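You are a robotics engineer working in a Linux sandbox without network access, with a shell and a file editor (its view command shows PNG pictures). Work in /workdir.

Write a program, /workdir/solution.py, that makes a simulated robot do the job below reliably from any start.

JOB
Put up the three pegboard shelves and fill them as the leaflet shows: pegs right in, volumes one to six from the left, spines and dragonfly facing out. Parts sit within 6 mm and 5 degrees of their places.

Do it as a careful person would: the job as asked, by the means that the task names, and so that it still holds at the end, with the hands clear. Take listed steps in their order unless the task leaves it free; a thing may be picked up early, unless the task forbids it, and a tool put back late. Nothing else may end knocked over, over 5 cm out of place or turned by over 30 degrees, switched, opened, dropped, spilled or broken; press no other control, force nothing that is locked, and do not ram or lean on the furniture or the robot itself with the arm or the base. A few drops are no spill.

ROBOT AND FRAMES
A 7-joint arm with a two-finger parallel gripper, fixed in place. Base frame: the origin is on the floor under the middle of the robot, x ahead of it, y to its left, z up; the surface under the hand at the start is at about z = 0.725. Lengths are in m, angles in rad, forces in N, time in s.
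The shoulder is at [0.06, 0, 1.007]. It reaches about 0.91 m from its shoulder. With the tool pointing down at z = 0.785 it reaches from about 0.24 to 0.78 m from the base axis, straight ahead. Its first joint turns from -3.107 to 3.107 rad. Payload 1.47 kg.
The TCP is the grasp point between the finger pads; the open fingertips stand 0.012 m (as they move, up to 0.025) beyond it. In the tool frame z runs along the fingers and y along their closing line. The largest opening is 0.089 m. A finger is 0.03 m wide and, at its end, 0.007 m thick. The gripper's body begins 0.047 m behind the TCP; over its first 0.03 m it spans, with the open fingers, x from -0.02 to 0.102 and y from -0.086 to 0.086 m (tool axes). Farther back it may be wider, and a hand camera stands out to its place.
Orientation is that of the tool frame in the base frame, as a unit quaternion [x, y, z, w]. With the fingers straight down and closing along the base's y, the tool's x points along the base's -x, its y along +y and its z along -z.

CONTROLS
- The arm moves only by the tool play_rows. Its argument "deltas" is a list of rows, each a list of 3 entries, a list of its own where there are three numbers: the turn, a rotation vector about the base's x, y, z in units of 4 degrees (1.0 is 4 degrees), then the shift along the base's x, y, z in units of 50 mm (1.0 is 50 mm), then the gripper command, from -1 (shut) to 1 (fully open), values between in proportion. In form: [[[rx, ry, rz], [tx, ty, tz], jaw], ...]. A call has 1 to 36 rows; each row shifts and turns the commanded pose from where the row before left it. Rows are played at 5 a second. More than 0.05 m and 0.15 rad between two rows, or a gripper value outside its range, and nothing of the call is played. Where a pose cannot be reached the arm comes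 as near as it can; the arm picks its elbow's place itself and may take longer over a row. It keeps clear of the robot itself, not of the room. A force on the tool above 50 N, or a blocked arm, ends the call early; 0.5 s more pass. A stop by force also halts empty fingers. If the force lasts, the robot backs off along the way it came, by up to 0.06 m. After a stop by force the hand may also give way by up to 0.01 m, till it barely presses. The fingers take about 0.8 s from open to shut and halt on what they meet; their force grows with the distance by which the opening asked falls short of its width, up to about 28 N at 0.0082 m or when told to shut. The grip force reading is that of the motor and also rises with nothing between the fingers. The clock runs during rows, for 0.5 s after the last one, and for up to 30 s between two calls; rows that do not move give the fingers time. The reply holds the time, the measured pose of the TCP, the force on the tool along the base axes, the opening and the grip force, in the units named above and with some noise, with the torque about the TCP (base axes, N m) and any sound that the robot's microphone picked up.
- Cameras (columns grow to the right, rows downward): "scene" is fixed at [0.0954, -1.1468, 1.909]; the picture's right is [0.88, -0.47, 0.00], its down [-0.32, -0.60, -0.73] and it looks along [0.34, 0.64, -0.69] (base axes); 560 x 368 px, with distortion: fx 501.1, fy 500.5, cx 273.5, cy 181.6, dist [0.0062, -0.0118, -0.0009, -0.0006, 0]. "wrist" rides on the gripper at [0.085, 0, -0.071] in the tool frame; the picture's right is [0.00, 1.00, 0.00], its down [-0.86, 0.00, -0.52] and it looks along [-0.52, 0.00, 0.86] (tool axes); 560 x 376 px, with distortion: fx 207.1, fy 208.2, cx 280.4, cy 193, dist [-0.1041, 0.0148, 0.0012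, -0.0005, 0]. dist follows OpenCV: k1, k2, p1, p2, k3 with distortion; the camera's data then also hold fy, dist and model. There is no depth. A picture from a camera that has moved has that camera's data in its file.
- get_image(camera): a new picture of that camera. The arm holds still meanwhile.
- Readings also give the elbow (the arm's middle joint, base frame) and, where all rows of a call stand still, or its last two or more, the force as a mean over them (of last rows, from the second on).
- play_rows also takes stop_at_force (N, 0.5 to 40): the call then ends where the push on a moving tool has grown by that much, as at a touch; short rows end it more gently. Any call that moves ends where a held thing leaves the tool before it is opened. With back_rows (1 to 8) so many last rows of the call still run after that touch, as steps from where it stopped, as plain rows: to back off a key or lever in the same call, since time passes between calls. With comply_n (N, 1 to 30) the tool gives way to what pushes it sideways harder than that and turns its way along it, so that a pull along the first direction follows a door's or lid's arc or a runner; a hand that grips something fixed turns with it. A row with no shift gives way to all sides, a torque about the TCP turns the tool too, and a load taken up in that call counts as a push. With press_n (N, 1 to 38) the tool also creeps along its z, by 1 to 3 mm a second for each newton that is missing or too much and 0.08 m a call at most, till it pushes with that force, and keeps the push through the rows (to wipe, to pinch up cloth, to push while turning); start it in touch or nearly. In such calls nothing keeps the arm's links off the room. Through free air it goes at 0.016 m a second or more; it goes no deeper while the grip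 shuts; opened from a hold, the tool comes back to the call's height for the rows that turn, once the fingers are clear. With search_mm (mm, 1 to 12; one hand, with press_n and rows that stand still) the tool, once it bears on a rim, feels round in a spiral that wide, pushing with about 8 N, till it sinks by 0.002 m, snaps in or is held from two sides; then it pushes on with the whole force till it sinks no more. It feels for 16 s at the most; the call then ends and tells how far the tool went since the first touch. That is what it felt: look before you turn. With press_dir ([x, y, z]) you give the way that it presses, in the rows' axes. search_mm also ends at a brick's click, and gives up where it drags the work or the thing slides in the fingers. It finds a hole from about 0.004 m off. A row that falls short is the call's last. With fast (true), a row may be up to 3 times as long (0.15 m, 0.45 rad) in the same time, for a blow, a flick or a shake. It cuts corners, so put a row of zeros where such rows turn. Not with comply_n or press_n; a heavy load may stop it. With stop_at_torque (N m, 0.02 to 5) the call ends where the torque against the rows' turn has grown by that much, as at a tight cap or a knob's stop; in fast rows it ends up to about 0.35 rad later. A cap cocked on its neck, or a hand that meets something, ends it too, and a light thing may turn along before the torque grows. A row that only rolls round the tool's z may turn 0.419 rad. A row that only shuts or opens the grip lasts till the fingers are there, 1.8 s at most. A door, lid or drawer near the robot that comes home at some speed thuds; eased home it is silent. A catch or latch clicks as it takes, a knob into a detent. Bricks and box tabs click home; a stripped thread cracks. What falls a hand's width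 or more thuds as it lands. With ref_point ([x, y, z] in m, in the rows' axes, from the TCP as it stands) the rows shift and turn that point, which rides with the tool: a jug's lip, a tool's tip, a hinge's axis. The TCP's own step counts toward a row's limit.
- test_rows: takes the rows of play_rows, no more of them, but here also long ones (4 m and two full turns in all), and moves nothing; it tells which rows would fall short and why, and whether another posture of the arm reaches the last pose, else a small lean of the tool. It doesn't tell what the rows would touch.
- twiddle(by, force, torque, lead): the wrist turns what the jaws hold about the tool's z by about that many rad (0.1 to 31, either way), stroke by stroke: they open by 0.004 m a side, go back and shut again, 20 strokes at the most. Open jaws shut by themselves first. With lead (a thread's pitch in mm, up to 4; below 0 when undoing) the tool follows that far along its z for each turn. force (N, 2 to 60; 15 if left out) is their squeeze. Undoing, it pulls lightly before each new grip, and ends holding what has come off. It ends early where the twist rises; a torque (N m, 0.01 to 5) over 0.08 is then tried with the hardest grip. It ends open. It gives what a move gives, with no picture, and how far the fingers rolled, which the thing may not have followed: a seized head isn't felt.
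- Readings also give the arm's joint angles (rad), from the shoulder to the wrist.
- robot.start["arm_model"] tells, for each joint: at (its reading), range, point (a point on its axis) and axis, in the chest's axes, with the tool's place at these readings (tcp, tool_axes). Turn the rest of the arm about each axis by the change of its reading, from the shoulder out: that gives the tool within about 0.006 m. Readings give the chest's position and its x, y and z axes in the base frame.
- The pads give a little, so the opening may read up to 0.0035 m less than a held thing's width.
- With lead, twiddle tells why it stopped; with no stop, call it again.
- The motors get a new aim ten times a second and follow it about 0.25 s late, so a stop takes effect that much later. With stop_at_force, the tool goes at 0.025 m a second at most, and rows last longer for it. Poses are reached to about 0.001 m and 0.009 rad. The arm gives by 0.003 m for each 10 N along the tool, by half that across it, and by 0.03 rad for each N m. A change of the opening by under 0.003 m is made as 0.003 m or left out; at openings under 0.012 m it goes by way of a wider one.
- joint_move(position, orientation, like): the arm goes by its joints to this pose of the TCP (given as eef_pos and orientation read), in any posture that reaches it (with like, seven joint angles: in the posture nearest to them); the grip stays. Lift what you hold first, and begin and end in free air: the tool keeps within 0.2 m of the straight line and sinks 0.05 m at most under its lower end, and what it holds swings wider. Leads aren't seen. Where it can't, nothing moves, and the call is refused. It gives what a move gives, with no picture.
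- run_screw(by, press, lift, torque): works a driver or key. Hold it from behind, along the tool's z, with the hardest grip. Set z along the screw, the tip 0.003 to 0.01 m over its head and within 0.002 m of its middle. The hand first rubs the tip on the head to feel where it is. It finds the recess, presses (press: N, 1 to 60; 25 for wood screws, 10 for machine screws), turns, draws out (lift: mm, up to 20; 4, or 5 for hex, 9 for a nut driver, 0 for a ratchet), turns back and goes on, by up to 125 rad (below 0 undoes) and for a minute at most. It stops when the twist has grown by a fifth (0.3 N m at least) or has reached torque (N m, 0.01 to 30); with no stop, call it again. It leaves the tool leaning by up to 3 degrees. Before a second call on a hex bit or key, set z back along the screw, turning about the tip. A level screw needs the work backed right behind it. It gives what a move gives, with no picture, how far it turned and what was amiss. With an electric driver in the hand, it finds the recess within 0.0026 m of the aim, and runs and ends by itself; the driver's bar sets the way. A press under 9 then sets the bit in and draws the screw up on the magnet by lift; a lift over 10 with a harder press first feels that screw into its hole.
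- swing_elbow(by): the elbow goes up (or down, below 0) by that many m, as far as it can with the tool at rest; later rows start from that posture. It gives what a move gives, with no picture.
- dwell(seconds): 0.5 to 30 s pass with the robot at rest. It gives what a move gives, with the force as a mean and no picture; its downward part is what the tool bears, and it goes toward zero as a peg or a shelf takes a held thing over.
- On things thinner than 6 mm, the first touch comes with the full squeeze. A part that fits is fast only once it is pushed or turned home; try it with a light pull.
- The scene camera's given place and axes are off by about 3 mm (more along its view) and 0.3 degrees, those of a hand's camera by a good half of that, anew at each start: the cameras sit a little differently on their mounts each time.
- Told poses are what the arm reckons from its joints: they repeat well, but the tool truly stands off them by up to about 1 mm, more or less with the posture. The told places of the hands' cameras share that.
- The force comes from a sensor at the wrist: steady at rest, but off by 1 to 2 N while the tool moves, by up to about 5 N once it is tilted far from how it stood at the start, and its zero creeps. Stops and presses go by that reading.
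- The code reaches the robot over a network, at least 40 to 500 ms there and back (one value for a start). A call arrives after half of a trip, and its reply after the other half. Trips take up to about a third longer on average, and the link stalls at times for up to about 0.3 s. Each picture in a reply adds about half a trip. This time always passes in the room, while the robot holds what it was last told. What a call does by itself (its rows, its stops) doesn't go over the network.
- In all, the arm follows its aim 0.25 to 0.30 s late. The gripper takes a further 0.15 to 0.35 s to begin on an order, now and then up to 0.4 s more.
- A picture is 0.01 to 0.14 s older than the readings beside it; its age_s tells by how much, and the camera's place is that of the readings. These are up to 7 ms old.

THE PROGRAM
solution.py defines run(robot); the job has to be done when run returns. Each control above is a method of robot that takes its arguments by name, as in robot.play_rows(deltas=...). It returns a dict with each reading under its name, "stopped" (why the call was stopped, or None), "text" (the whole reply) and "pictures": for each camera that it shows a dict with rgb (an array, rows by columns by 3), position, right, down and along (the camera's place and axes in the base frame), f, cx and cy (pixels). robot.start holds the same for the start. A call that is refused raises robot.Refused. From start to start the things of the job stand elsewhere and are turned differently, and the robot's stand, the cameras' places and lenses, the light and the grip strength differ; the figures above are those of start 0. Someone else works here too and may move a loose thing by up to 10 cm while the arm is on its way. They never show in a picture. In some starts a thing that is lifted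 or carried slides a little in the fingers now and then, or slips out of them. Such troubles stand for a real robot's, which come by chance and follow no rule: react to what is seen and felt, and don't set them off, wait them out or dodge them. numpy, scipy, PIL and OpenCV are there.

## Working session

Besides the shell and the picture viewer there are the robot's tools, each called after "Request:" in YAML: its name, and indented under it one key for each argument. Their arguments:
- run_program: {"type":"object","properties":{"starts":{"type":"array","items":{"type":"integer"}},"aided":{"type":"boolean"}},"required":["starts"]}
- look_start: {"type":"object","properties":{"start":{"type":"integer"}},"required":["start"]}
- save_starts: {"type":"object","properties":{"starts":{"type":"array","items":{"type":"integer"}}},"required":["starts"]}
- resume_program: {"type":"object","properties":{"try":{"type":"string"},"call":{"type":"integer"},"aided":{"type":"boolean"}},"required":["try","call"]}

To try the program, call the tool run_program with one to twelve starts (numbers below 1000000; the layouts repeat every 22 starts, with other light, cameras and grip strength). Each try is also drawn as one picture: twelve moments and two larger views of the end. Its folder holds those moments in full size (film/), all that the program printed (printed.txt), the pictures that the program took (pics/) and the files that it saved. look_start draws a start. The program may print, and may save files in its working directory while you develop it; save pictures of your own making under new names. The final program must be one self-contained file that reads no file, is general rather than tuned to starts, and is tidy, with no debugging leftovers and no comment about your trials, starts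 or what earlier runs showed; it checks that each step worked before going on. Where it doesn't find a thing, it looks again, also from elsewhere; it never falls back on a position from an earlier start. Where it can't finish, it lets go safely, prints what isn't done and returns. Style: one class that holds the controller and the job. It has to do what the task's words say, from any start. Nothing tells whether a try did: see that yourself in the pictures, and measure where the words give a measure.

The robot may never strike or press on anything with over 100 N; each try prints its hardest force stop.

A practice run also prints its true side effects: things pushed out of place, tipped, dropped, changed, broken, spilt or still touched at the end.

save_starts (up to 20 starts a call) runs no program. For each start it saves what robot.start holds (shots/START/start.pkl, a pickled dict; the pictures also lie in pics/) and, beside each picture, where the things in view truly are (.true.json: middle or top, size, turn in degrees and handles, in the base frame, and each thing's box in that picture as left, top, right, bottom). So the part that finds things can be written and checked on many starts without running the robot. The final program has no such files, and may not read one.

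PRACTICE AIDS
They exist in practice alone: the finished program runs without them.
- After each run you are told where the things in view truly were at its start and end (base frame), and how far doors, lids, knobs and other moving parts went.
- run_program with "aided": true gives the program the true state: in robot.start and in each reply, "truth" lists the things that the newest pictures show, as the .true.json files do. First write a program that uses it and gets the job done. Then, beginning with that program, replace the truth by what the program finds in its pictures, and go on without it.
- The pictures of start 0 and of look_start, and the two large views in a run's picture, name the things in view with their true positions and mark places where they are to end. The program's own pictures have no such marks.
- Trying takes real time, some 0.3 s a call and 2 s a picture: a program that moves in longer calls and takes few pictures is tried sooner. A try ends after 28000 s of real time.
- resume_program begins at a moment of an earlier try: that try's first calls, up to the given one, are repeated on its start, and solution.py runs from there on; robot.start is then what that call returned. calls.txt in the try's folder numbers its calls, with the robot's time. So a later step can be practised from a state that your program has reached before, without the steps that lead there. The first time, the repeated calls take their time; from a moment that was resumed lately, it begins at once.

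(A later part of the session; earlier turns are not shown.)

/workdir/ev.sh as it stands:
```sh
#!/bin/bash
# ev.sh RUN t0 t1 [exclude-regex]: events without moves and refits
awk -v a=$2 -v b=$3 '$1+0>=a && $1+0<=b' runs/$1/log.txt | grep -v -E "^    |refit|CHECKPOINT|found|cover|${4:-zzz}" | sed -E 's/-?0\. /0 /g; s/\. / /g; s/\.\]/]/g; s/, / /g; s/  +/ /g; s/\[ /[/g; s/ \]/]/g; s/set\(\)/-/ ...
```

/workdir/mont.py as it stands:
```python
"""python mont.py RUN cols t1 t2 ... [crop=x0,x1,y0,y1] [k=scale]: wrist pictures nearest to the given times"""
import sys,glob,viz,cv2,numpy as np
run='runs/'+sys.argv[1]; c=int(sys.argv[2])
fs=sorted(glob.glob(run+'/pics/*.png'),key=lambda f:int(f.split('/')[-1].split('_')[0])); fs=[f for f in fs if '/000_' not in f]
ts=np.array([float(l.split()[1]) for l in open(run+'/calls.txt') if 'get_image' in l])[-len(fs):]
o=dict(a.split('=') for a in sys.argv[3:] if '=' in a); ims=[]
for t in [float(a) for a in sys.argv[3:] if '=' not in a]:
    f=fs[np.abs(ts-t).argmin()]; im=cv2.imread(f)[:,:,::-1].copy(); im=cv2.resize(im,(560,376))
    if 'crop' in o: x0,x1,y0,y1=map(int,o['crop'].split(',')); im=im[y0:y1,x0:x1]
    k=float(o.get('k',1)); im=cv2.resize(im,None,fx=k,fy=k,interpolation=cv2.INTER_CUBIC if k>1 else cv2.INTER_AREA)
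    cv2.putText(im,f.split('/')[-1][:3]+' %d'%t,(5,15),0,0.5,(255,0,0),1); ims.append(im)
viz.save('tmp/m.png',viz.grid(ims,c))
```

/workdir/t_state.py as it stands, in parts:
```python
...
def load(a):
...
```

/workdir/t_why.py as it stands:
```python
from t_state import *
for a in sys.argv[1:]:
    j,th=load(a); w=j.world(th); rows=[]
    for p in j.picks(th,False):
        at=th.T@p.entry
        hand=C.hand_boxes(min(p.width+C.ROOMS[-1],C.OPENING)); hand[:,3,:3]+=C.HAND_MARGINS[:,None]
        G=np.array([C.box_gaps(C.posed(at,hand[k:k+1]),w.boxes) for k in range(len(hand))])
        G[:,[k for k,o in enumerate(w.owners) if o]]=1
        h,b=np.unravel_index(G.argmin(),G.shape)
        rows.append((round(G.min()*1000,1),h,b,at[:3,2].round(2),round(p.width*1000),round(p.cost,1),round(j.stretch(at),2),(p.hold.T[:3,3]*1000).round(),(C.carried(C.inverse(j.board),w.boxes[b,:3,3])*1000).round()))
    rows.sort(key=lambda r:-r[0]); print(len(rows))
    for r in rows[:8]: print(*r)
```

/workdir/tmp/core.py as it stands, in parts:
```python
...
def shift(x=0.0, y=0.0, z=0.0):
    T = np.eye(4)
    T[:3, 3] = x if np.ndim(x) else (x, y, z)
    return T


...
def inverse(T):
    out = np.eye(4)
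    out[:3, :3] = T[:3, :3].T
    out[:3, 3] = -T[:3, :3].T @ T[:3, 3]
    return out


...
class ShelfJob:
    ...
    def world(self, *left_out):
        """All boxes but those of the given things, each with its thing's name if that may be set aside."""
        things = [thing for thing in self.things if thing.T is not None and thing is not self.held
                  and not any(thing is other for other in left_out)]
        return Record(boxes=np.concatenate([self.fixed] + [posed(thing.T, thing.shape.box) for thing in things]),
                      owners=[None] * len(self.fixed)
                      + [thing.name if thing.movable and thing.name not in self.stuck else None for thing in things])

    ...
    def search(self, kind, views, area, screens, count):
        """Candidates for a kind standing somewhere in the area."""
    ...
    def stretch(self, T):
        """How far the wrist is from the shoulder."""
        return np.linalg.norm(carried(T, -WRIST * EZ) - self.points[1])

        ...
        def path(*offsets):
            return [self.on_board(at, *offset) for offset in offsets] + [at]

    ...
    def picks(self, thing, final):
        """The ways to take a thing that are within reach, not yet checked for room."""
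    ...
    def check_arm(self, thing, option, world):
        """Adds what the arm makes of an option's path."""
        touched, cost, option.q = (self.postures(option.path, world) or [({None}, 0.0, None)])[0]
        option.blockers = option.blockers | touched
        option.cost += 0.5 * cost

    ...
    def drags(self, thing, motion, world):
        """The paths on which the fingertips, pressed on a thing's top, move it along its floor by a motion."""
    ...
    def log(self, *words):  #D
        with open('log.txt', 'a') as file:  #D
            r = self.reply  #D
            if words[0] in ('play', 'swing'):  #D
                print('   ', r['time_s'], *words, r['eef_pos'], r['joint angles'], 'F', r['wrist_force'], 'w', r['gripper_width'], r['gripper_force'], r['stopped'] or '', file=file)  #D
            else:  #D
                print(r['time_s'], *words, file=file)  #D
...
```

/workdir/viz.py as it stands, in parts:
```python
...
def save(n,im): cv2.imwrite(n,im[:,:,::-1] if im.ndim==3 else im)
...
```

View /workdir/tmp/m.png

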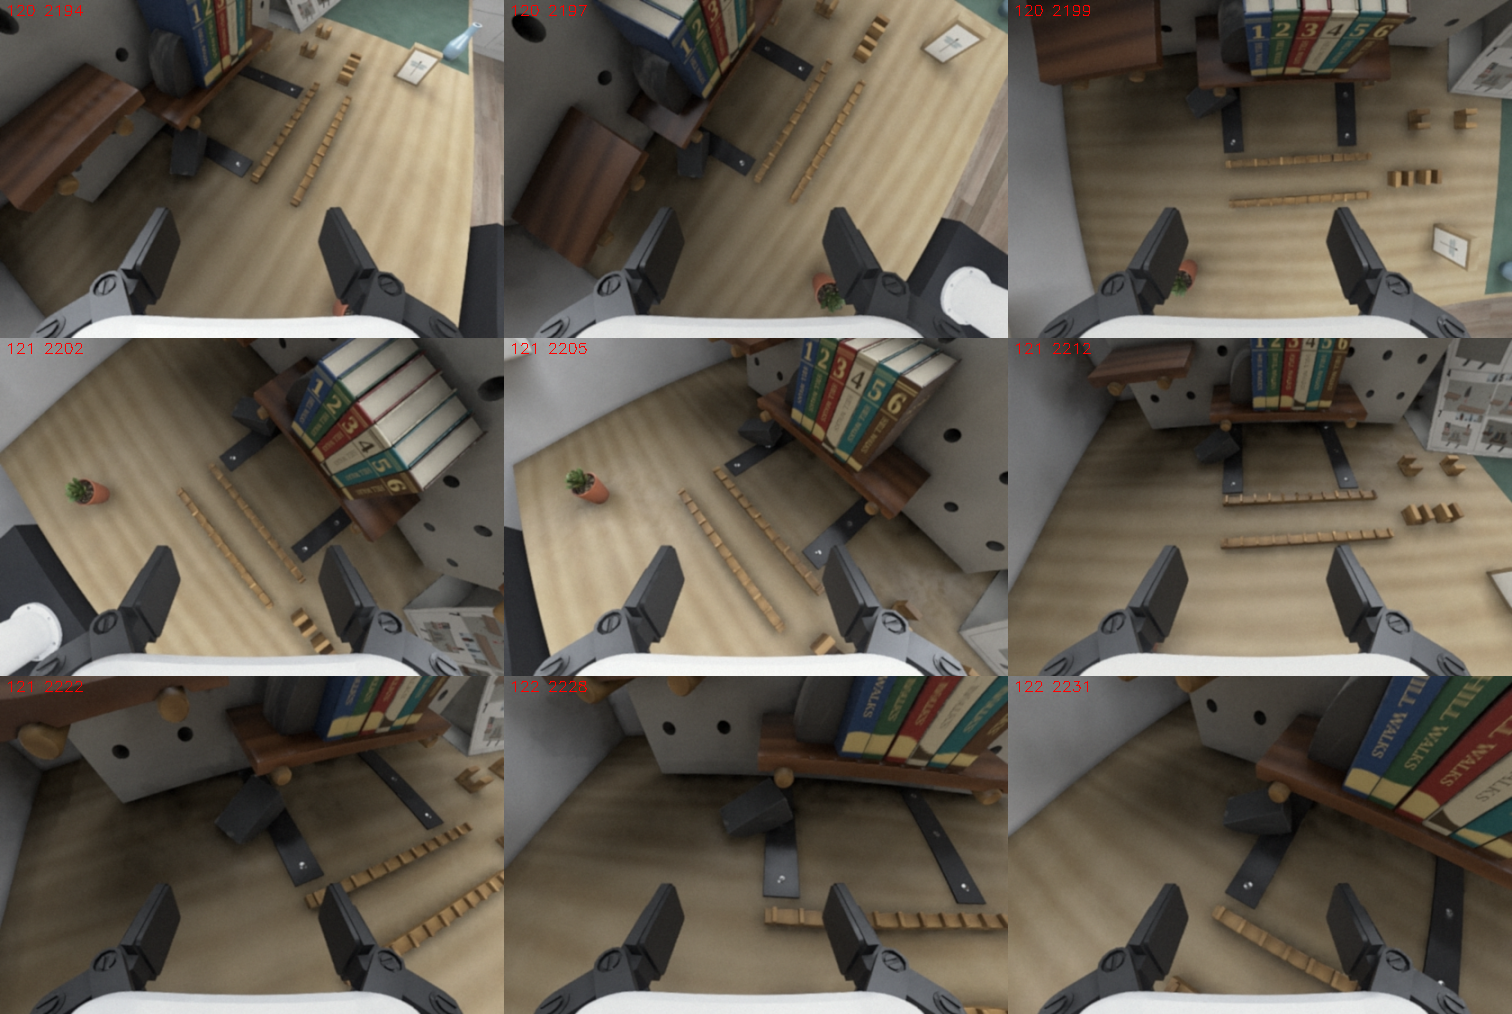

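```bash
cd /workdir && timeout 200 python t_why.py 032_237:2231 032_223:2432 2>&1 | cut -c1-170; cat > t_why2.py <<'E'
from t_state import *
for a in sys.argv[1:]:
    j,th=load(a); w=j.world(th); print((C.inverse(j.board)@th.T).round(2))
    c=collections.Counter()
    for p in j.picks(th,False):
        st=0
        while p.checks and None not in p.blockers:
            p.checks.pop(0)(th,p,w); st+=1
        c[st,None in p.blockers]+=1
    print(c)
    for dx,dy in ((-.04,0),(-.03,.03),(-.08,0)):
        for o in j.drags(th,C.shift(dx,dy),w):
            if None not in o.blockers:
                j.check_arm(th,o,w); print(dx,dy,o.path[2][:3,2].round(2),o.path[2][:3,3].round(3),o.blockers,round(o.cost,1),round(j.stretch(o.path[2]),3))
E
timeout 200 python t_why2.py 032_237:2231 2>&1 | cut -c1-170 | head -40
```

```text
== 032_237:2231 sought right bookend [-95. 150.  15.] [-0.05 -0.92 -0.38]
103
-8.2 13 32 [ 0.37 -0.84 -0.39] 48 1.6 0.64 [ -0. -17.  12.] [-38. 200. 165.]
-15.9 13 32 [ 0.37 -0.84 -0.39] 48 0.6 0.64 [  0. -13.  -3.] [-38. 200. 165.]
-16.5 13 32 [ 0.37 -0.84 -0.39] 48 2.7 0.64 [ -1. -25.   9.] [-38. 200. 165.]
-16.5 11 31 [ 0.31 -0.73 -0.61] 48 2.6 0.63 [ -1. -28.   6.] [-37. 280. 165.]
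-18.3 11 38 [ 0.31 -0.73 -0.61] 48 1.5 0.63 [ -0. -21. -11.] [-53. 242. 175.]
-18.9 10 0 [ 0.41 -0.9  -0.13] 48 1.9 0.66 [ -0. -21.  -1.] [-110. -350.  -62.]
-20.6 12 32 [ 0.31 -0.73 -0.61] 48 1.5 0.63 [ -0. -20.  10.] [-38. 200. 165.]
-21.1 13 0 [ 0.31 -0.73 -0.61] 48 0.5 0.63 [ -0. -13.  -8.] [-110. -350.  -62.]
== 032_223:2432 sought right bookend [-40. -92. 127.] [ 1.   -0.    0.03]
324
-14.5 1 37 [ 1.   -0.03  0.03] 48 0.1 0.48 [  0.  -4. -21.] [-52.   2.  95.]
-14.5 4 37 [ 1.   -0.03  0.03] 48 0.1 0.48 [  0.  -4. -21.] [-52.   2.  95.]
-16.8 6 37 [0.97 0.23 0.03] 48 0.1 0.52 [  0.  -2. -21.] [-52.   2.  95.]
-16.8 6 37 [0.97 0.23 0.03] 48 0.1 0.52 [  0.  -2. -21.] [-52.   2.  95.]
-18.5 6 37 [ 0.96 -0.29  0.03] 48 0.1 0.47 [  0.  -6. -21.] [-52.   2.  95.]
-18.5 6 37 [ 0.96 -0.29  0.03] 48 0.1 0.47 [  0.  -6. -21.] [-52.   2.  95.]
-18.9 2 46 [ 1.   -0.03  0.03] 39 1.7 0.48 [  0.  -1. -23.] [-55. -60. 168.]
-18.9 5 46 [ 1.   -0.03  0.03] 39 1.7 0.48 [  0.  -1. -23.] [-55. -60. 168.]
== 032_237:2231 sought right bookend [-95. 150.  15.] [-0.05 -0.92 -0.38]
[[ 0.91  0.12 -0.41 -0.09]
 [ 0.42 -0.36  0.83  0.15]
 [-0.05 -0.92 -0.38  0.02]
 [ 0.    0.    0.    1.  ]]
Counter({(1, True): 103})
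```

```bash
cd /workdir && cat > t_insp.py <<'E'
import glob,re,collections,numpy as np
by=collections.defaultdict(list)
for f in sorted(glob.glob('runs/03[0-9]_start*/log.txt')+glob.glob('runs/029_start1*/log.txt')):
    L=[l for l in open(f) if not l.startswith('    ')]
    for k,l in enumerate(L):
        m=re.match(r'([\d.]+) INSPECT (.*?) \[(.*?)\] (\w+)',l)
        if m:
            r=[x for x in L[k-3:k] if ' 0.011 ' in x]
            if r:
                s=re.search(r'\] ([\d.]+) (\d+)',r[0]); n=m.group(2)
                by[n if 'volume' not in n or n[-1] in '46' else 'volume'].append((float(s.group(1)),int(s.group(2)),f.split('/')[1].replace('start','')+':'+m.group(1),m.group(3).split(),m.group(4)))
for n,v in by.items():
    v.sort(); print(n,len(v),np.percentile([x[0] for x in v],[5,10,25,50]).round(2),[(x[0],x[2]) for x in v[:5]])
for n in ('long board','left board','right board'):
    M=np.array([list(map(float,x[3])) for x in by[n]]); print(n,'mean',M.mean(0).round(1),'sd',M.std(0).round(1),'max',M.max(0),'min',M.min(0))
    print('  not placed',[(x[2],x[3][:2],x[3][5]) for x in by[n] if x[4]=='False'])
E
python t_insp.py | cut -c1-420
```

```text
long board 33 [0.56 0.56 0.59 0.64] [(0.53, '030_114:755.9'), (0.55, '029_101:709.2'), (0.56, '032_227:966.5'), (0.56, '030_107:840.4'), (0.56, '029_101:768.8')]
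left board 32 [0.5  0.53 0.56 0.61] [(0.44, '032_230:1470.0'), (0.5, '029_100:1081.1'), (0.5, '032_240:891.9'), (0.53, '030_108:1254.0'), (0.54, '029_101:874.8')]
right board 31 [0.55 0.55 0.61 0.64] [(0.48, '032_230:2327.2'), (0.54, '029_101:931.7'), (0.55, '030_108:1321.5'), (0.55, '032_238:994.4'), (0.58, '029_100:1146.5')]
left bookend 40 [0.45 0.46 0.49 0.52] [(0.4, '029_100:1323.8'), (0.44, '031_130:1581.0'), (0.45, '032_227:1297.8'), (0.45, '032_229:1178.4'), (0.46, '032_237:1125.4')]
volume 224 [0.51 0.52 0.55 0.58] [(0.24, '032_237:1183.6'), (0.44, '032_237:1600.8'), (0.47, '029_101:1181.0'), (0.47, '032_239:1327.5'), (0.48, '029_101:1042.8')]
volume 4 66 [0.45 0.48 0.52 0.54] [(0.41, '030_115:1382.0'), (0.43, '029_100:1579.2'), (0.44, '030_105:1817.8'), (0.45, '030_111:1526.6'), (0.46, '029_100:1602.4')]
volume 6 56 [0.45 0.48 0.53 0.55] [(0.44, '032_237:1925.6'), (0.45, '029_100:1925.6'), (0.45, '030_115:1531.4'), (0.45, '032_239:2542.4'), (0.48, '029_101:1467.7')]
right bookend 97 [0.32 0.5  0.54 0.56] [(0.24, '032_223:2243.1'), (0.26, '032_223:2297.0'), (0.26, '032_223:2325.3'), (0.29, '032_223:2268.0'), (0.3, '032_223:2348.8')]
plant 61 [0.43 0.43 0.45 0.46] [(0.41, '030_115:1762.6'), (0.41, '030_109:2067.5'), (0.42, '030_107:1724.1'), (0.43, '030_111:2030.7'), (0.43, '030_113:6313.1')]
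frame 35 [0.5  0.58 0.62 0.63] [(0.37, '030_107:1781.7'), (0.44, '030_114:1766.7'), (0.53, '029_100:2167.4'), (0.58, '030_114:1702.0'), (0.59, '029_100:2207.8')]
vase 31 [0.43 0.44 0.44 0.48] [(0.41, '030_114:1748.4'), (0.43, '030_113:6277.9'), (0.43, '032_229:2110.0'), (0.44, '029_100:2263.3'), (0.44, '030_0:3704.4')]
long board mean [ 0.8 -0.2  0.   0.   0.  -0.1] sd [0.7 1.4 0.  0.  0.  0.2] max [ 2.   3.5  0.   0.  -0.   0.2] min [-2.6 -2.4  0.   0.  -0.  -1.3]
  not placed [('029_101:709.2', ['-0.', '3.5'], '-0.1')]
left board mean [ 0.8 -0.3  0.   0.   0.  -0.1] sd [0.6 1.5 0.  0.  0.  0.3] max [2.5 3.1 0.  0.  0.  0.3] min [-0.8 -2.4  0.   0.   0.  -1.1]
  not placed [('032_240:891.9', ['2.5', '-2.4'], '-0.1')]
right board mean [ 0.9 -0.2  0.   0.   0.  -0. ] sd [0.7 1.4 0.  0.  0.  0.3] max [1.9 4.4 0.  0.  0.  0.3] min [-0.8 -2.2  0.   0.   0.  -1.2]
  not placed [('032_230:2327.2', ['-0.8', '4.4'], '-1.2')]
```

```bash
cd /workdir && ls runs/032_start230 | head -20; ./ev.sh 032_start230 0 2400 'learn|grip|peck|depth|sideways|plan peg|released' 150 | head -40; sed -n 1,111p src/e_survey.py
```

```text
calls.txt
film
film.png
log.txt
pics
printed.txt
solution.py
states.pkl
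truths.pkl
84.7 pegboard [0.8136 -0.0511 0.725] -0.0020333337134926144 [-0.001 -0.0004 0.0021 -0.0043 -0.001 0.0017] [0.11397203 -0.00740973 -0.1065623]
84.7 plan volume 2 (- 3.7 [0.403 -0.49] 'aside' [0.0 0.0 0.0] 'straight' [0.0 0.0 1.0] 0.016 [-10.0 0.0 36.0] [0.25 -0.07 -0.97])
132.7 SLID volume 2 1 0.53 0.61 [0 0 2 0 0 -0] 
165.2 plan volume 3 (- 3.2 [0.343 -0.58] 'aside' [0.0 0.0 0.0] 'straight' [0.0 0.0 1.0] 0.016 [-10.0 0.0 36.0] [0.25 0.07 -0.97])
227.7 REMEASURE volume 3 [-3 3 0 0 0 0] up [0 0 1] 0.61 
227.7 plan volume 4 (- 4.8 [0.493 -0.49] 'aside' [0.0 0.0 0.0] 'straight' [0.0 0.0 1.0] 0.016 [-0.0 0.0 29.0] [0.0 0.0 -1.0])
283.8 plan volume 6 (- 3.6 [0.614 0.319] 'aside' [0.0 0.0 0.0] 'straight' [0.0 0.0 1.0] 0.016 [-0.0 0.0 29.0] [0.0 -0.0 -1.0])
328.3 plan right bookend (- 6.4 [0.343 -0.34] 'aside' [0.0 0.0 0.0] 'straight' [0.0 0.0 1.0] 0.016 [0.0 -13.0 3.0] [0.49 -0.07 -0.87])
382.4 plan vase (- 5.4 [0.463 -0.58] 'aside' [0.0 0.0 0.0] 'straight' [0.0 0.0 1.0] 0.016 [-0.0 0.0 48.0] [0.0 0.0 -1.0])
505.3 pushed peg 1 [1.5 0.7 0.7 0.2 0.2 -0.2]
569.7 pushed peg 2 [1.7 0.3 -0.1 0 -0.2 -0.1]
631.4 plan volume 5 (- 6.7 [0.282 -0.7] 'aside' [0.0 0.0 0.0] 'straight' [0.0 0.0 1.0] 0.016 [-2.0 0.0 51.0] [0.25 -0.07 -0.97])
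703.5 pushed peg 3 [-0.2 -0.8 -0.3 0.3 -0.2 0]
769.1 pushed peg 4 [1.6 -0.2 0.5 0 -0.1 0.1]
772.1 plan long board (- 7.5 [0.374 0.11] 'aside' [0.0 0.0 0.0] 'straight' [-1.0 0.0 0.0] 0.016 [-23.0 0.0 0.0] [-0.0 0.0 -1.0])
805.7 SLID long board 1 0.18 0.46 [13 -5 -52 3 0 1] 
807.5 SLID long board 1 0.25 0.44 [13 0 -53 1 0 0] 
807.5 SLID long board 2 0.15 0.45 [13 -4 -51 0 0 0] 
832.5 TROUBLE the long board slipped out of the fingers 
833.8 SEEK long board [0.374 0.11 0.783]
852.2 refused [0.87 -1.6 0.08 2.76 1.01 0.18 -0.28] [0.199 0.167 1.376]
872.6 sighted [0.321 0.129 0.733] 0.52 0.51
901.2 sighted [0.321 0.129 0.733] 0.56 0.56
916.1 FOUND long board [0.321 0.128 0.733] up [0 0 1] 0.46 [0.95 0 -0.01 0 1] 
990.5 pushed peg 5 [1.4 -0.4 0.7 0 0.1 -0.3]
1058.3 pushed peg 6 [1.4 -2.9 1.8 0.1 0.1 -0.2]
1061.1 plan long board None
1061.1 plan long board None
1061.1 route 7.1 [[-0.493 0.178] [-0.602 -0.32] [-0.602 -0.32]] plan_take -
1061.1 loose long board drag (- np.float64(1.2))
1097.7 REMEASURE long board [3 18 0 0 0 1] up [0 0 1] 0.77 
1097.7 plan long board None
1097.7 plan long board None
1097.7 route 5.1 [[-0.543 -0.046] [-0.602 -0.32] [-0.602 -0.32]] plan_take -
1097.7 loose long board drag (- np.float64(1.4))
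1143.1 REMEASURE long board [9 23 0 0 0 -1] up [0 0 1] 0.61 
1143.1 plan long board (- 8.0 [0.374 0.11] 'aside' [0.0 40.0 0.0] 'straight' [-1.0 0.0 0.0] 0.04 [-50.0 -25.0 0.0] [0.75 -0.13 -0.64])
1217.0 REMEASURE long board [-2 3 0 0 0 1] up [-1 0 -0] 0.54 
1217.0 plan long board (- 5.5 [0.76 -0.051] '' [0.0 0.0 0.0] 'straight' [0.0 0.0 1.0] 0.016 [-23.0 0.0 0.0] [0.05 0.25 -0.97])
1283.3 INSPECT long board [0.1 -2.2 0 0 0 0.1] True 
    # ------------------------------------------------------------------ survey

    def look_from(self, eye, tilt, yaw=0.0, roll=0.0):
        """Takes a picture with the camera at a place; None if the arm cannot get there."""
        T = slant(tilt * DEG, yaw * DEG) @ turn(EZ * roll * DEG)
        T[:3, 3] = eye - T[:3, :3] @ CAMERA
        bare = self.fixed
        if any(thing.T is None for thing in self.things):
            self.fixed = np.concatenate([bare, posed(self.board, LITTER)])
        try:
            if self.judge(posed(T, self.airborne()), self.world(), 0.015)[0]:
                return None
            self.go_to_start([T])
        except RuntimeError:
            return None
        finally:
            self.fixed = bare
        return self.look()

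    def locate_pegboard(self):
        """Finds the pegboard, which also places the furniture round it."""
        for y in (0.0, -0.12, 0.1):
            view = self.look_from(np.array([0.5, y, 1.2]), 60)
            guess = view and self.find_pegboard(view)
            if guess is not None:
                break
        else:
            raise RuntimeError('the pegboard was not found')
        self.fixed = np.concatenate([self.fixed, posed(guess, np.concatenate([FURNITURE, CLUTTER]))])
        views = [view] + [self.look_from(carried(guess, np.array(eye) * MM), *angles) for eye, angles in (
            ((-230, 120, 370), (50, 10, -80)), ((-170, 0, 300), (85, 0, 0)), ((-230, -120, 370), (50, -10, 80)))]
        return guess, [view for view in views if view]

    def survey(self):
        """Finds the pegboard and all parts from a sweep over the table."""
        guess, views = self.locate_pegboard()
        sweep = [(x, y) for k, y in enumerate((-380, -170, 40, 210, 350)) for x in (-450, -290, -110)[::(-1) ** k]]
        views += filter(None, [self.look_from(carried(guess, np.array([x, y, 385]) * MM), 22 + (x > -200) * 6)
                               for x, y in sweep])
        self.board = self.calibrate(guess, views)
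        self.board[2, 3] = TABLE
        self.fixed = np.concatenate([posed(self.board, TABLE_TOP), OWN_BASE, posed(self.board, FURNITURE)])
        self.log('pegboard', self.board[:3, 3].round(4), heading(self.board), twist_between(np.eye(4), self.mount).round(4), self.cast)  #D
        self.things = [self.new_thing(*step) for step in LEAFLET]
        self.find_all(views)

    def new_thing(self, name, kind, place, yaw):
        """A part not yet found. The pegs have play in their holes, so all that they carry sags a little.

        movable: it may be set aside. unsure: it has fallen, so it is measured anew after each move.
        faint: it showed only weakly when it was found. cornered: no way to its place was found.
        tries: corrections made at its place. misses: grasps that did not hold since it was last lifted.
        vain: the tool's poses in all that has been tried on it since then.
        """
        goal = shift(np.array(place) * MM)
        if kind != 'peg':
            goal = moved(goal, z=goal[0, 3] * SAG - 0.0007) @ turn(-EY * SAG)
        return Record(name=name, kind=kind, shape=KINDS[kind], T=None, placed=False, movable=False, unsure=False,
                      faint=False, cornered=False, tries=0, misses=0, setbacks=0, vain=[], last=shift(0.5),
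                      goal=self.board @ goal @ turn(EZ * yaw * DEG))

    def screens(self, *left_out):
        """Everything that hides or confuses a part on the table."""
        return np.concatenate([self.world(*left_out).boxes[1:], posed(self.board, NOT_TABLE)])

    def table_area(self):
        return (self.board[0, 3] - 0.6, self.board[1, 3] - 0.56), (self.board[0, 3] + 0.11, self.board[1, 3] + 0.49)

    def best_fits(self, kind, count, views, area, screens, spots=12):
        """Up to count good candidates that stand in nothing else."""
        found, solid = [], screens[screens[:, 3, :3].min(1) > 0.0045]
        for fit in self.search(kind, views, area, screens, spots):
            box = posed(fit.T, KINDS[kind].box)
            if len(found) < count and fit.merit > 0.34 and box_gaps(box, solid).min() > -0.012:
                found.append(fit)
                solid = np.concatenate([solid, box])
        return found

    def find_all(self, views):
        for kind in ('book', 'long board', 'short board', 'peg', 'vase', 'plant', 'bookend', 'frame'):
            things = [thing for thing in self.things if thing.kind == kind]
            fits = self.best_fits(kind, len(things), views, self.table_area(), self.screens())
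            if kind == 'book':
                things = self.tell_volumes(things, fits)
            elif kind == 'bookend':
                fits.sort(key=lambda fit: -fit.T[0, 0])
            else:
                fits.sort(key=lambda fit: -fit.T[1, 3])
            for thing, fit in zip(things, fits):
                thing.T, thing.movable = fit.T, kind not in ('peg', 'long board', 'short board')
                self.log('found', thing.name, fit.T[:3, 3].round(4), round(heading(fit.T) / DEG, 1), round(fit.merit, 2))  #D
        for thing in self.things:
            if thing.T is not None and not thing.movable:
                self.fixed = np.concatenate([self.fixed, posed(thing.T, HOLDERS[thing.kind])])

    def tell_volumes(self, books, fits):
        """The volumes that the fits show, told apart by their covers; also turns each fit spine to the front."""
        costs = np.zeros((len(fits), len(books)))
        for row, fit in zip(costs, fits):
            others = np.concatenate([self.screens()] + [posed(other.T, KINDS['book'].box)
                                                        for other in fits if other is not fit])
            if fit.T[0, 0] < 0:
                fit.T = fit.T @ turn(EZ * np.pi)
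            looks = self.looks_of('book', fit.T, fit.views, others)
            if looks['spine'].mean() > looks['pages'].mean() + 0.5 and np.std(looks['pages'] - looks['body']) > 0.12:
                fit.T = fit.T @ turn(EZ * np.pi)
            sides = [looks[side] for side in ('left', 'right') if not np.isnan(looks[side][0])] or [looks['spine']]
            miss = np.nan_to_num(np.mean(sides, axis=0) - looks['body']) - (list(COVERS.values()) - np.log([235, 230, 215]))
            row[:] = np.std(miss, axis=1) + 0.1 * np.abs(miss.mean(1) + 0.3)
            self.log('cover', fit.T[:2, 3].round(3), (np.mean(sides, axis=0) - looks['body']).round(2), row.round(2))  #D
        return [books[k] for k in linear_sum_assignment(costs)[1]]
```

```bash
cd /workdir && for r in 223 226 227 228 229 230 231 236 237 238 239 240; do echo -n "$r $(grep ' pegboard \[' runs/032_start$r/log.txt | sed -E 's/.*pegboard (\[[^]]*\]) ([-0-9.e]{7}).*/\1 \2/') "; grep -E "INSPECT .*board" runs/032_start$r/log.txt | sed -E 's/.*INSPECT (.)[a-z]* board \[ *([-0-9.]+) +([-0-9.]+).*/\1:\2,\3/' | tr '\n' ' '; echo -n " pegs "; grep -E "pushed peg" runs/032_start$r/log.txt | sed -E 's/.*peg . \[ *([-0-9.]+).*/\1/' | tr '\n' ' '; echo; done; grep -E "peck|peg depth" runs/032_start229/log.txt | cut -c1-70 | head -20; ./ev.sh 032_start230 2200 2700 'learn|grip' 150 | head -20;  tail -30 runs/032_start229/printed.txt | cut -c1-200
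```

```text
223 [ 0.8143 -0.1003  0.725 ] 0.00028 l:2.,1.5 l:2.1,-1. r:1.,0.5  pegs 1.7 -2.1 1.8 1.2 1.5 1.4 
226 [ 0.8158 -0.0493  0.725 ] 0.00081 l:0.8,0.6 l:1.1,-0.7 r:1.1,-0.8  pegs -2.4 -0.1 -0.5 -0. -0.2 -0.2 
227 [0.8154 0.0507 0.725 ] 0.00189 l:1.4,-0.1 l:1.,-0.9 r:1.6,-0.1  pegs 0.5 0.5 0.3 0. 0.1 0.1 
228 [ 0.8154 -0.0505  0.725 ] 0.00036 l:1.,-2.4 l:0.9,-1.6 r:0.4,-0.5  pegs 0.1 0.1 0. -0.3 0.5 0.4 
229 [0.8147 0.0512 0.725 ] 0.00013 l:0.9,1.6 l:0.8,-0. r:1.,1.4  pegs -2.9 -3.8 -3.4 0.5 0.8 0.9 
230 [ 0.8136 -0.0511  0.725 ] -0.0020 l:0.1,-2.2 l:0.2,3.1 r:-0.8,4.4  pegs 1.5 1.7 -0.2 1.6 1.4 1.4 
231 [ 0.8154 -0.0503  0.725 ] -0.0001 l:0.7,-0.9 l:0.6,-1. r:0.9,-0.5  pegs -1. 0.4 -1.1 -2.3 0.2 0.4 
236 [ 0.8147 -0.0506  0.725 ] 0.00047 l:1.,-1.3 l:0.8,-1.1 r:1.5,-0.6  pegs 0.9 0.8 0.9 0.9 1. 0.8 
237 [ 0.8152 -0.099   0.725 ] 7.65912 l:0.6,1.4 l:0.8,1.6 r:1.2,1.1  pegs 0.6 0.6 -2. 0.4 0.5 0.7 
238 [ 0.8161 -0.0503  0.725 ] 0.00033 l:0.5,-0.3 l:0.8,-1.6 r:0.7,-1.5  pegs -0.6 -0.4 -0.6 -0.4 -0.5 -0.6 
239 [ 0.8143 -0.0008  0.725 ] 0.00084 l:0.7,-2.1 l:0.9,-0.8 r:1.1,-1.2  pegs 0.8 0.8 0.2 0.8 0.9 0.9 
240 [ 0.8153 -0.1001  0.725 ] 0.00112 l:1.5,-1.4 l:2.5,-2.4  pegs 1.6 1.3 -1.9 1.1 1.2 1.4 
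312.6 peck 0.0 0.0 10.027049224354329
315.4 peg depth 36.327035998001406
374.1 peck 0.0 0.0 9.626718298947246
376.9 peg depth 36.82671806896643
436.6 peck 0.0 0.0 10.053666744660273
439.3 peg depth 36.45364051348018
552.5 peck 0.0 0.0 9.522082338260489
555.3 peg depth 35.422108127234935
678.6 peck 0.0 0.0 10.222053056530516
681.4 peg depth 35.822039836096295
793.3 peck 0.0 0.0 9.66486130237762
796.1 peg depth 36.064822067215665
2240.1 released off [-0.2 -0.8 10.3 -0.5 -0.1 0]
2259.3 REMEASURE right board [2 1 0 0 0 -0] up [-1 0 -0] 0.58 
2259.3 plan right board (- 1.8 [0.76 -0.291] '' [0.0 0.0 0.0] 'straight' [0.0 0.0 1.0] 0.016 [-23.0 0.0 0.0] [-0.0 0.0 -1.0])
2313.2 released off [3.3 -0.7 4.2 0 -0.1 -0.1]
2327.2 INSPECT right board [-0.8 4.4 0 0 0 -1.2]  
2327.2 plan right board (- 1.8 [0.76 -0.291] '' [0.0 0.0 0.0] 'straight' [0.0 0.0 1.0] 0.016 [-23.0 0.0 0.0] [1.0 -0.02 0.03])
2344.2 TROUBLE the right board is not where it was 
2344.2 SEEK right board [0.768 -0.29 0.98]
2366.0 sighted [0.671 -0.134 0.733] 0.37 0.35
2393.6 sighted [0.671 -0.096 0.733] 0.32 0.31
2435.2 sighted [0.758 0.011 0.836] 0.32 0.29
2454.2 sighted [0.758 -0.118 0.836] 0.3 0.29
2506.0 sighted [0.805 0.019 0.778] 0.46 0.46
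2521.9 FOUND right board [0.805 0.018 0.778] up [-1 0 0] 0.45 [1 0.01 -0.01 0.01 1] 
2521.9 plan right board None
2521.9 plan right board None
2521.9 loose right board None None
2521.9 TROUBLE there is no way to take the right board to its place 
2545.8 plan right board None
2545.8 plan right board None
All parts are in their places.
```

```bash
cd /workdir && awk '$1+0>=311 && $1+0<=346' runs/032_start229/log.txt | sed -E 's/\[[^]]*,[^]]*,[^]]*,[^]]*,[^]]*,[^]]*,[^]]*\]//' | cut -c1-190; for r in 223 226 229 231 237 240; do grep -B1 "pushed peg" runs/032_start$r/log.txt | grep -v "^--" | paste - - | sed -E 's/.*12\} (\[[^]]*\]).* F (\[[^]]*\]) w [0-9.]+ [0-9.]+ ?(stopped in row [0-9]+)?.*pushed (peg . \[ *[-0-9.]+).*/\4 \1 \2 \3/' | head -4; done
```

```text
    312.6 play 8 {'stop_at_force': 6} [0.7331, 0.331, 0.9025]  F [-2.1, -0.8, 0.0] w 0.0187 28.2 
312.6 peck 0.0 0.0 10.027049224354329
    315.4 play 10 {'stop_at_force': 14} [0.7594, 0.3309, 0.9028]  F [-6.9, -3.3, 0.4] w 0.0187 28.3 
315.4 peg depth 36.327035998001406
    316.4 play 1 {} [0.7576, 0.3308, 0.9026]  F [-1.4, -1.0, -0.5] w 0.0187 27.6 
    318.0 play 10 {'stop_at_force': 5} [0.7575, 0.331, 0.9026]  F [-1.9, -1.4, -0.1] w 0.0187 28.0 stopped in row 5: the force on the tool changed by as much as was asked; the commanded pose
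318.0 sideways True [ 2.1  0.1 -0.2]
    319.0 play 1 {} [0.7551, 0.3305, 0.9028]  F [-1.0, -1.6, 0.1] w 0.0187 27.4 
319.0 released off [-4.1 -0.7 -0.8  0.2  0.4 -0.1]
    320.4 play 1 {} [0.7548, 0.3311, 0.9027]  F [-1.9, 0.2, 0.1] w 0.0317 0.1 
    321.9 play 3 {} [0.7138, 0.3308, 0.9335]  F [-2.0, 0.4, -0.5] w 0.0317 0.1 
    323.4 play 3 {} [0.6693, 0.331, 0.9634]  F [-2.0, 0.6, 0.0] w 0.0317 0.0 
    326.7 play 1 {} [0.6695, 0.3311, 0.9634]  F [-1.9, 0.2, -0.1] w 0.0 22.6 
    328.4 play 4 {} [0.566, 0.3308, 0.9708]  F [-2.2, 0.3, -0.3] w 0.0 22.9 
    334.2 play 25 {'stop_at_force': 13} [0.6587, 0.3309, 0.8909]  F [-1.9, 0.6, -0.2] w 0.0 22.7 
    337.0 play 14 {'stop_at_force': 12} [0.6714, 0.3319, 0.8911]  F [-2.7, 0.2, -0.1] w 0.0 22.4 stopped in row 11: the force on the tool changed by as much as was asked; the commanded pose 
337.0 pushed peg 1 [-2.9  1.4  0.5 -0.  -0.1 -0.2]
    338.1 play 1 {} [0.6569, 0.3308, 0.8906]  F [-1.9, 0.2, -0.3] w 0.0 22.6 
    339.9 play 5 {} [0.5657, 0.3297, 0.9706]  F [-1.7, 0.2, -0.3] w 0.0 22.9 
339.9 plan peg 2 (set(), 3.0, [0.777, 0.251], '', [0.0, 0.0, 180.0], 'straight', [0.0, 0.0, 1.0], 0.016, [-17.0, 0.0, 13.0], [0.74, 0.0, -0.67])
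339.9 CHECKPOINT peg 2
    342.5 play 8 {} [0.5314, 0.1137, 0.912]  F [-1.9, 0.0, -0.4] w 0.0 22.5 
    344.1 play 1 {} [0.5317, 0.1138, 0.9121]  F [-1.7, 0.5, 0.1] w 0.0349 0.0 
344.1 refit peg 2 1 0.011 [-0.5 -0.7  0.   0.   0.  -0.9] 0.35 57 
344.1 refit peg 2 1 0.002 [ 0.  0.  0.  0.  0. -0.] 0.35 57 
344.1 refit peg 2 1 0.022 [ 0. -0.  0.  0.  0.  0.] 0.35 57 
peg 1 [ 1.7 [0.6755, 0.1805, 0.8913] [-4.0, 0.0, 2.4] stopped in row 13
peg 2 [-2.1 [0.6717, 0.1005, 0.8907] [-0.7, -0.1, 1.0] stopped in row 11
peg 3 [ 1.8 [0.6756, 0.0206, 0.8113] [-1.4, -0.3, 1.3] stopped in row 12
peg 4 [ 1.2 [0.6751, -0.2204, 0.8111] [-4.3, 0.4, 2.5] stopped in row 13
peg 1 [-2.4 [0.6728, 0.2305, 0.8909] [0.1, 0.1, 0.5] stopped in row 11
peg 2 [-0.1 [0.6751, 0.1518, 0.892] [-2.5, -0.6, 1.5] stopped in row 12
peg 3 [-0.5 [0.6748, 0.0714, 0.8115] [0.2, 0.0, 0.6] stopped in row 12
peg 4 [-0. [0.6755, -0.1703, 0.8115] [-2.7, 0.1, 1.1] stopped in row 12
peg 1 [-2.9 [0.6714, 0.3319, 0.8911] [-2.7, 0.2, -0.1] stopped in row 11
peg 2 [-3.8 [0.6705, 0.2515, 0.8911] [-3.2, -0.2, 0.3] stopped in row 11
peg 3 [-3.4 [0.6709, 0.1708, 0.8106] [-3.4, 0.4, 0.3] stopped in row 11
peg 4 [ 0.5 [0.6748, -0.0692, 0.8107] [-2.3, 0.8, -0.4] stopped in row 13
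peg 1 [-1. [0.6741, 0.2308, 0.8912] [-1.7, 0.2, 1.5] stopped in row 11
peg 2 [ 0.4 [0.6754, 0.1506, 0.8912] [-3.0, -0.2, 1.7] stopped in row 12
peg 3 [-1.1 [0.6739, 0.0705, 0.8103] [-1.3, 0.3, 1.0] stopped in row 12
peg 4 [-2.3 [0.6727, -0.1707, 0.8095] [-1.2, 0.3, 0.9] stopped in row 11
peg 1 [ 0.6 [0.6753, 0.1816, 0.8915] [-1.5, -0.5, 0.9] stopped in row 12
peg 2 [ 0.6 [0.6753, 0.1009, 0.8917] [-1.4, -1.3, 1.7] stopped in row 12
peg 3 [-2. [0.6727, 0.0214, 0.8108] [0.3, -0.4, 0.0] stopped in row 11
peg 4 [ 0.4 [0.6752, -0.2204, 0.8119] [-2.5, -0.6, 1.0] stopped in row 12
peg 1 [ 1.6 [0.6761, 0.1811, 0.8913] [-4.3, -0.1, 0.8] stopped in row 12
peg 2 [ 1.3 [0.6759, 0.1011, 0.8912] [-3.5, -0.4, 0.3] stopped in row 11
peg 3 [-1.9 [0.6728, 0.0207, 0.8106] [0.1, -0.5, -0.9] stopped in row 11
peg 4 [ 1.1 [0.6761, -0.2197, 0.8114] [-2.2, -0.3, -0.9] stopped in row 12
```

```bash
cd /workdir && ls runs/032_start230/film | head -20; python -c "
from PIL import Image
im=Image.open('runs/032_start230/film.png'); print(im.size)"; grep -E "refit (left|right|long) board" runs/032_start230/log.txt | cut -c1-120 | tail -22 | head -40; grep -E "refit (left|right|long) board" runs/032_start240/log.txt | cut -c1-120 | head -40 | tail -22; python mont.py 032_start230 3 2324 2327 2344 crop=100,460,40,300 k=1.4
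```

```text
00_0s.png
01_57s.png
02_127s.png
03_247s.png
04_388s.png
05_601s.png
06_870s.png
07_1075s.png
08_1332s.png
09_1727s.png
10_2125s.png
11_2618s.png
(1280, 1000)
2210.0 refit right board 1 0.002 [-0. -0.  0.  0.  0. -0.] 0.56 125 
2210.0 refit right board 1 0.022 [-0. -0.  0.  0.  0. -0.] 0.56 125 
2259.3 refit right board 3 0.022 [ 2.5  0.6  0.  -0.  -0.  -0.3] 0.54 409 
2269.4 refit right board 1 0.011 [-1.5 -0.   0.   0.   0.  -0.1] 0.54 69 
2269.4 refit right board 1 0.002 [-0. -0.  0. -0.  0. -0.] 0.54 69 
2269.4 refit right board 1 0.022 [-0. -0.  0.  0. -0. -0.] 0.53 69 
2274.6 refit right board 2 0.011 [ 0.1 -0.5  0.   0.  -0.  -0. ] 0.51 157 
2274.6 refit right board 1 0.002 [ 0.  -0.2  0.  -0.  -0.   0. ] 0.52 89 
2274.6 refit right board 1 0.022 [-0.  -0.2  0.   0.   0.   0. ] 0.52 89 
2275.9 refit right board 2 0.002 [-0.  0.  0. -0.  0.  0.] 0.51 157 
2275.9 refit right board 2 0.002 [ 0.  -0.2  0.   0.   0.   0.1] 0.36 157 
2327.2 refit right board 2 0.011 [-4.2  5.1  0.  -0.   0.  -1.1] 0.48 148 
2327.2 refit right board 1 0.002 [ 0.4  0.1  0.  -0.  -0.  -0.3] 0.45 73 
2327.2 refit right board 1 0.022 [ 0.5  0.1  0.   0.   0.  -0.4] 0.44 73 
2338.7 refit right board 1 0.011 [ 9.2 -3.8  0.  -0.  -0.  -0.2] 0.51 33 
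2338.7 refit right board 1 0.002 [-0.   0.4  0.   0.   0.   0.3] 0.51 32 
2338.7 refit right board 1 0.022 [-3.  -2.9  0.  -0.  -0.  -3.4] 0.5 32 
2342.6 refit right board 2 0.011 [4.8 6.  0.  0.  0.  5.8] 0.35 81 
2342.6 refit right board 1 0.002 [ 4.3 -2.8  0.   0.  -0.  -2.3] 0.24 38 
2342.6 refit right board 1 0.022 [-19.8  -5.4   0.    0.    0.   -6.6] 0.42 46 
2545.8 refit right board 6 0.008 [-0.5 -1.5  0.   0.  -0.  -0.2] 0.46 275 
2569.6 refit right board 6 0.008 [-0.2 -1.   0.   0.  -0.  -0.3] 0.45 271 
779.9 refit long board 2 0.002 [-0.1 -0.9  0.  -0.  -0.  -0.1] 0.48 188 
831.0 refit long board 2 0.011 [-0.7 -0.5  0.   0.   0.  -0.2] 0.67 260 
831.0 refit long board 1 0.002 [ 0.2 -0.4  0.  -0.   0.   0. ] 0.67 131 
831.0 refit long board 1 0.022 [ 0.2 -0.4  0.  -0.   0.   0. ] 0.67 131 
840.1 refit left board 1 0.011 [-1.5  2.6  0.  -0.  -0.   0.2] 0.48 84 
840.1 refit left board 1 0.002 [-0.  0.  0. -0.  0.  0.] 0.48 84 
840.1 refit left board 1 0.022 [-0.  0.  0.  0.  0. -0.] 0.48 84 
845.5 refit left board 2 0.011 [1.3 0.3 0.  0.  0.  0.1] 0.4 194 
845.5 refit left board 1 0.002 [0.1 0.3 0.  0.  0.  0.1] 0.36 111 
845.5 refit left board 1 0.022 [0.2 0.2 0.  0.  0.  0.2] 0.36 111 
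846.6 refit left board 2 0.002 [ 0.  0.  0. -0.  0. -0.] 0.4 195 
846.6 refit left board 2 0.002 [ 0.1 -0.3  0.   0.   0.  -0.2] 0.28 196 
891.9 refit left board 2 0.011 [ 1.  -1.9  0.  -0.   0.  -0. ] 0.5 154 
891.9 refit left board 1 0.002 [ 0.2 -0.7  0.   0.   0.   0.2] 0.51 78 
891.9 refit left board 1 0.022 [ 0.2 -0.7  0.   0.  -0.   0.2] 0.51 78 
947.6 refit left board 1 0.011 [11.   3.5  0.   0.   0.   0.1] 0.41 31 
947.6 refit left board 1 0.002 [-0.2 -0.   0.   0.  -0.   0.1] 0.4 33 
947.6 refit left board 1 0.022 [-0.7 -1.6  0.  -0.   0.  -1.4] 0.4 31 
951.7 refit left board 2 0.011 [ 0.1  8.6  0.   0.  -0.   0.1] 0.27 72 
951.7 refit left board 1 0.002 [-5.7 -0.6  0.   0.   0.  -1.1] 0.09 34 
951.7 refit left board 1 0.022 [ 36.4 -20.7   0.   -0.    0.   -7.2] 0.22 29 
1106.9 refit right board 6 0.008 [-0.5 -1.1  0.   0.   0.   0.1] 0.44 776 
```

View /workdir/tmp/m.png

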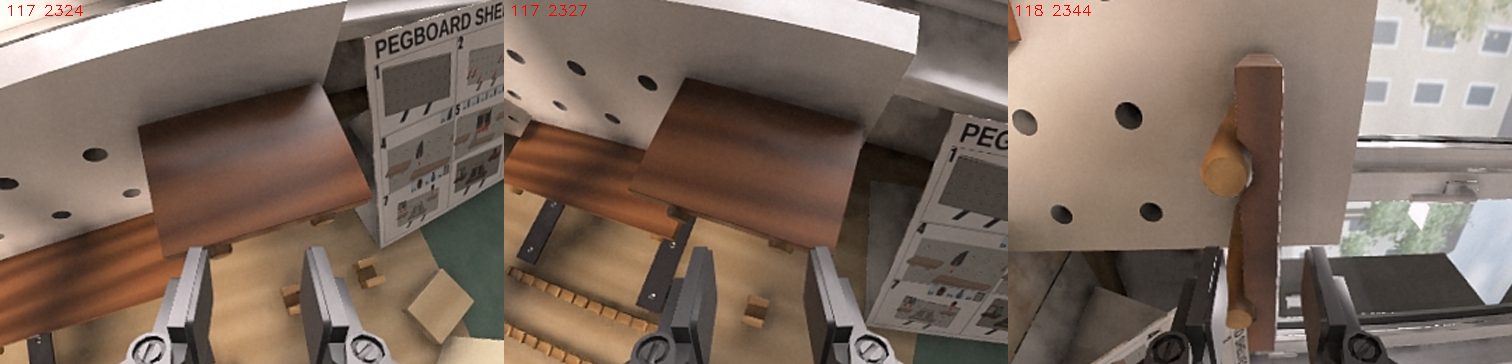

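```bash
cd /workdir && python mont.py 032_start230 2 2339 2344 crop=200,340,50,290 k=3.5 && python -c "
from PIL import Image
a=Image.open('tmp/m.png'); b=Image.open('runs/032_start230/film.png'); b=b.crop((0,560,1280,1000))
im=Image.new('RGB',(1280,a.size[1]+440)); im.paste(a,(0,0)); im.paste(b,(0,a.size[1])); im.save('tmp/m.png')"
```

```text
(no output)
```

View /workdir/tmp/m.png

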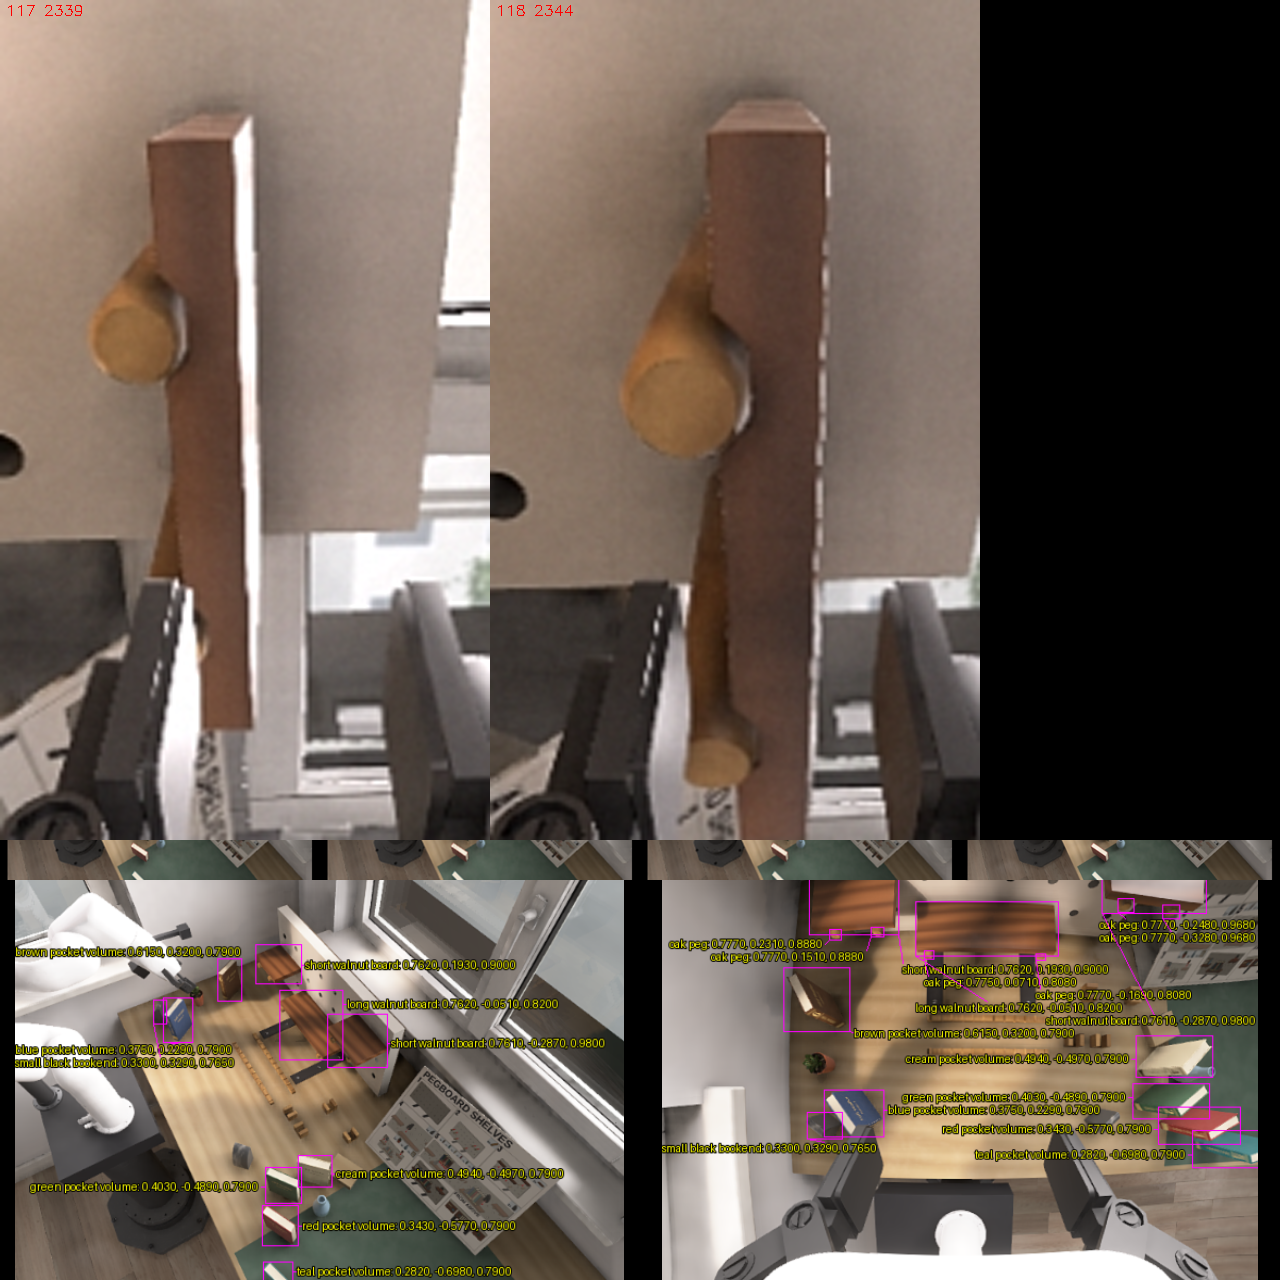

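```bash
cd /workdir && grep -n -B6 -A4 -E "swing.*stopped" runs/032_start238/log.txt | cut -c1-330 | head -30; grep -c swing runs/032_start2*/log.txt | tr '\n' ' '; grep -h -E "swing.*(stopped|blocked)" runs/0[23]*/log.txt | cut -c1-260 | head
```

```text
runs/032_start223/log.txt:251 runs/032_start226/log.txt:172 runs/032_start227/log.txt:132 runs/032_start228/log.txt:117 runs/032_start229/log.txt:138 runs/032_start230/log.txt:267 runs/032_start231/log.txt:118 runs/032_start236/log.txt:160 runs/032_start237/log.txt:212 runs/032_start238/log.txt:128 runs/032_start239/log.txt:233 runs/032_start240/log.txt:217 
```

```bash
cd /workdir && grep -n -i -E "109|force" runs/032_start238/calls.txt | head -5 | cut -c1-300; grep -n -E "swing" runs/032_start238/log.txt | awk 'length($0)>215' | cut -c1-420 | head; head -3 runs/032_start238/calls.txt; tail -5 runs/032_start238/printed.txt
```

```text
54:54 109.4 s play_rows
109:109 227.7 s play_rows
555:555 1092.9 s play_rows
556:556 1093.0 s get_image
557:557 1096.3 s play_rows
802:    1163.7 swing like [ 0.4   0.4   0.22  1.69 -0.22  0.51  0.61] off 0.5 [0.6609, 0.4184, 1.2297] [0.478, 0.26, 0.129, 1.642, -0.15, 0.005, 0.288] F [-4.3, -12.5, -5.5] w 0.0352 0.0 the force on the tool passed its limit at 109 N (the readings are from after the stop); the commanded pose is now the measured one
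1 5.6 s play_rows
2 5.7 s get_image
3 8.8 s joint_move
All parts are in their places.
```

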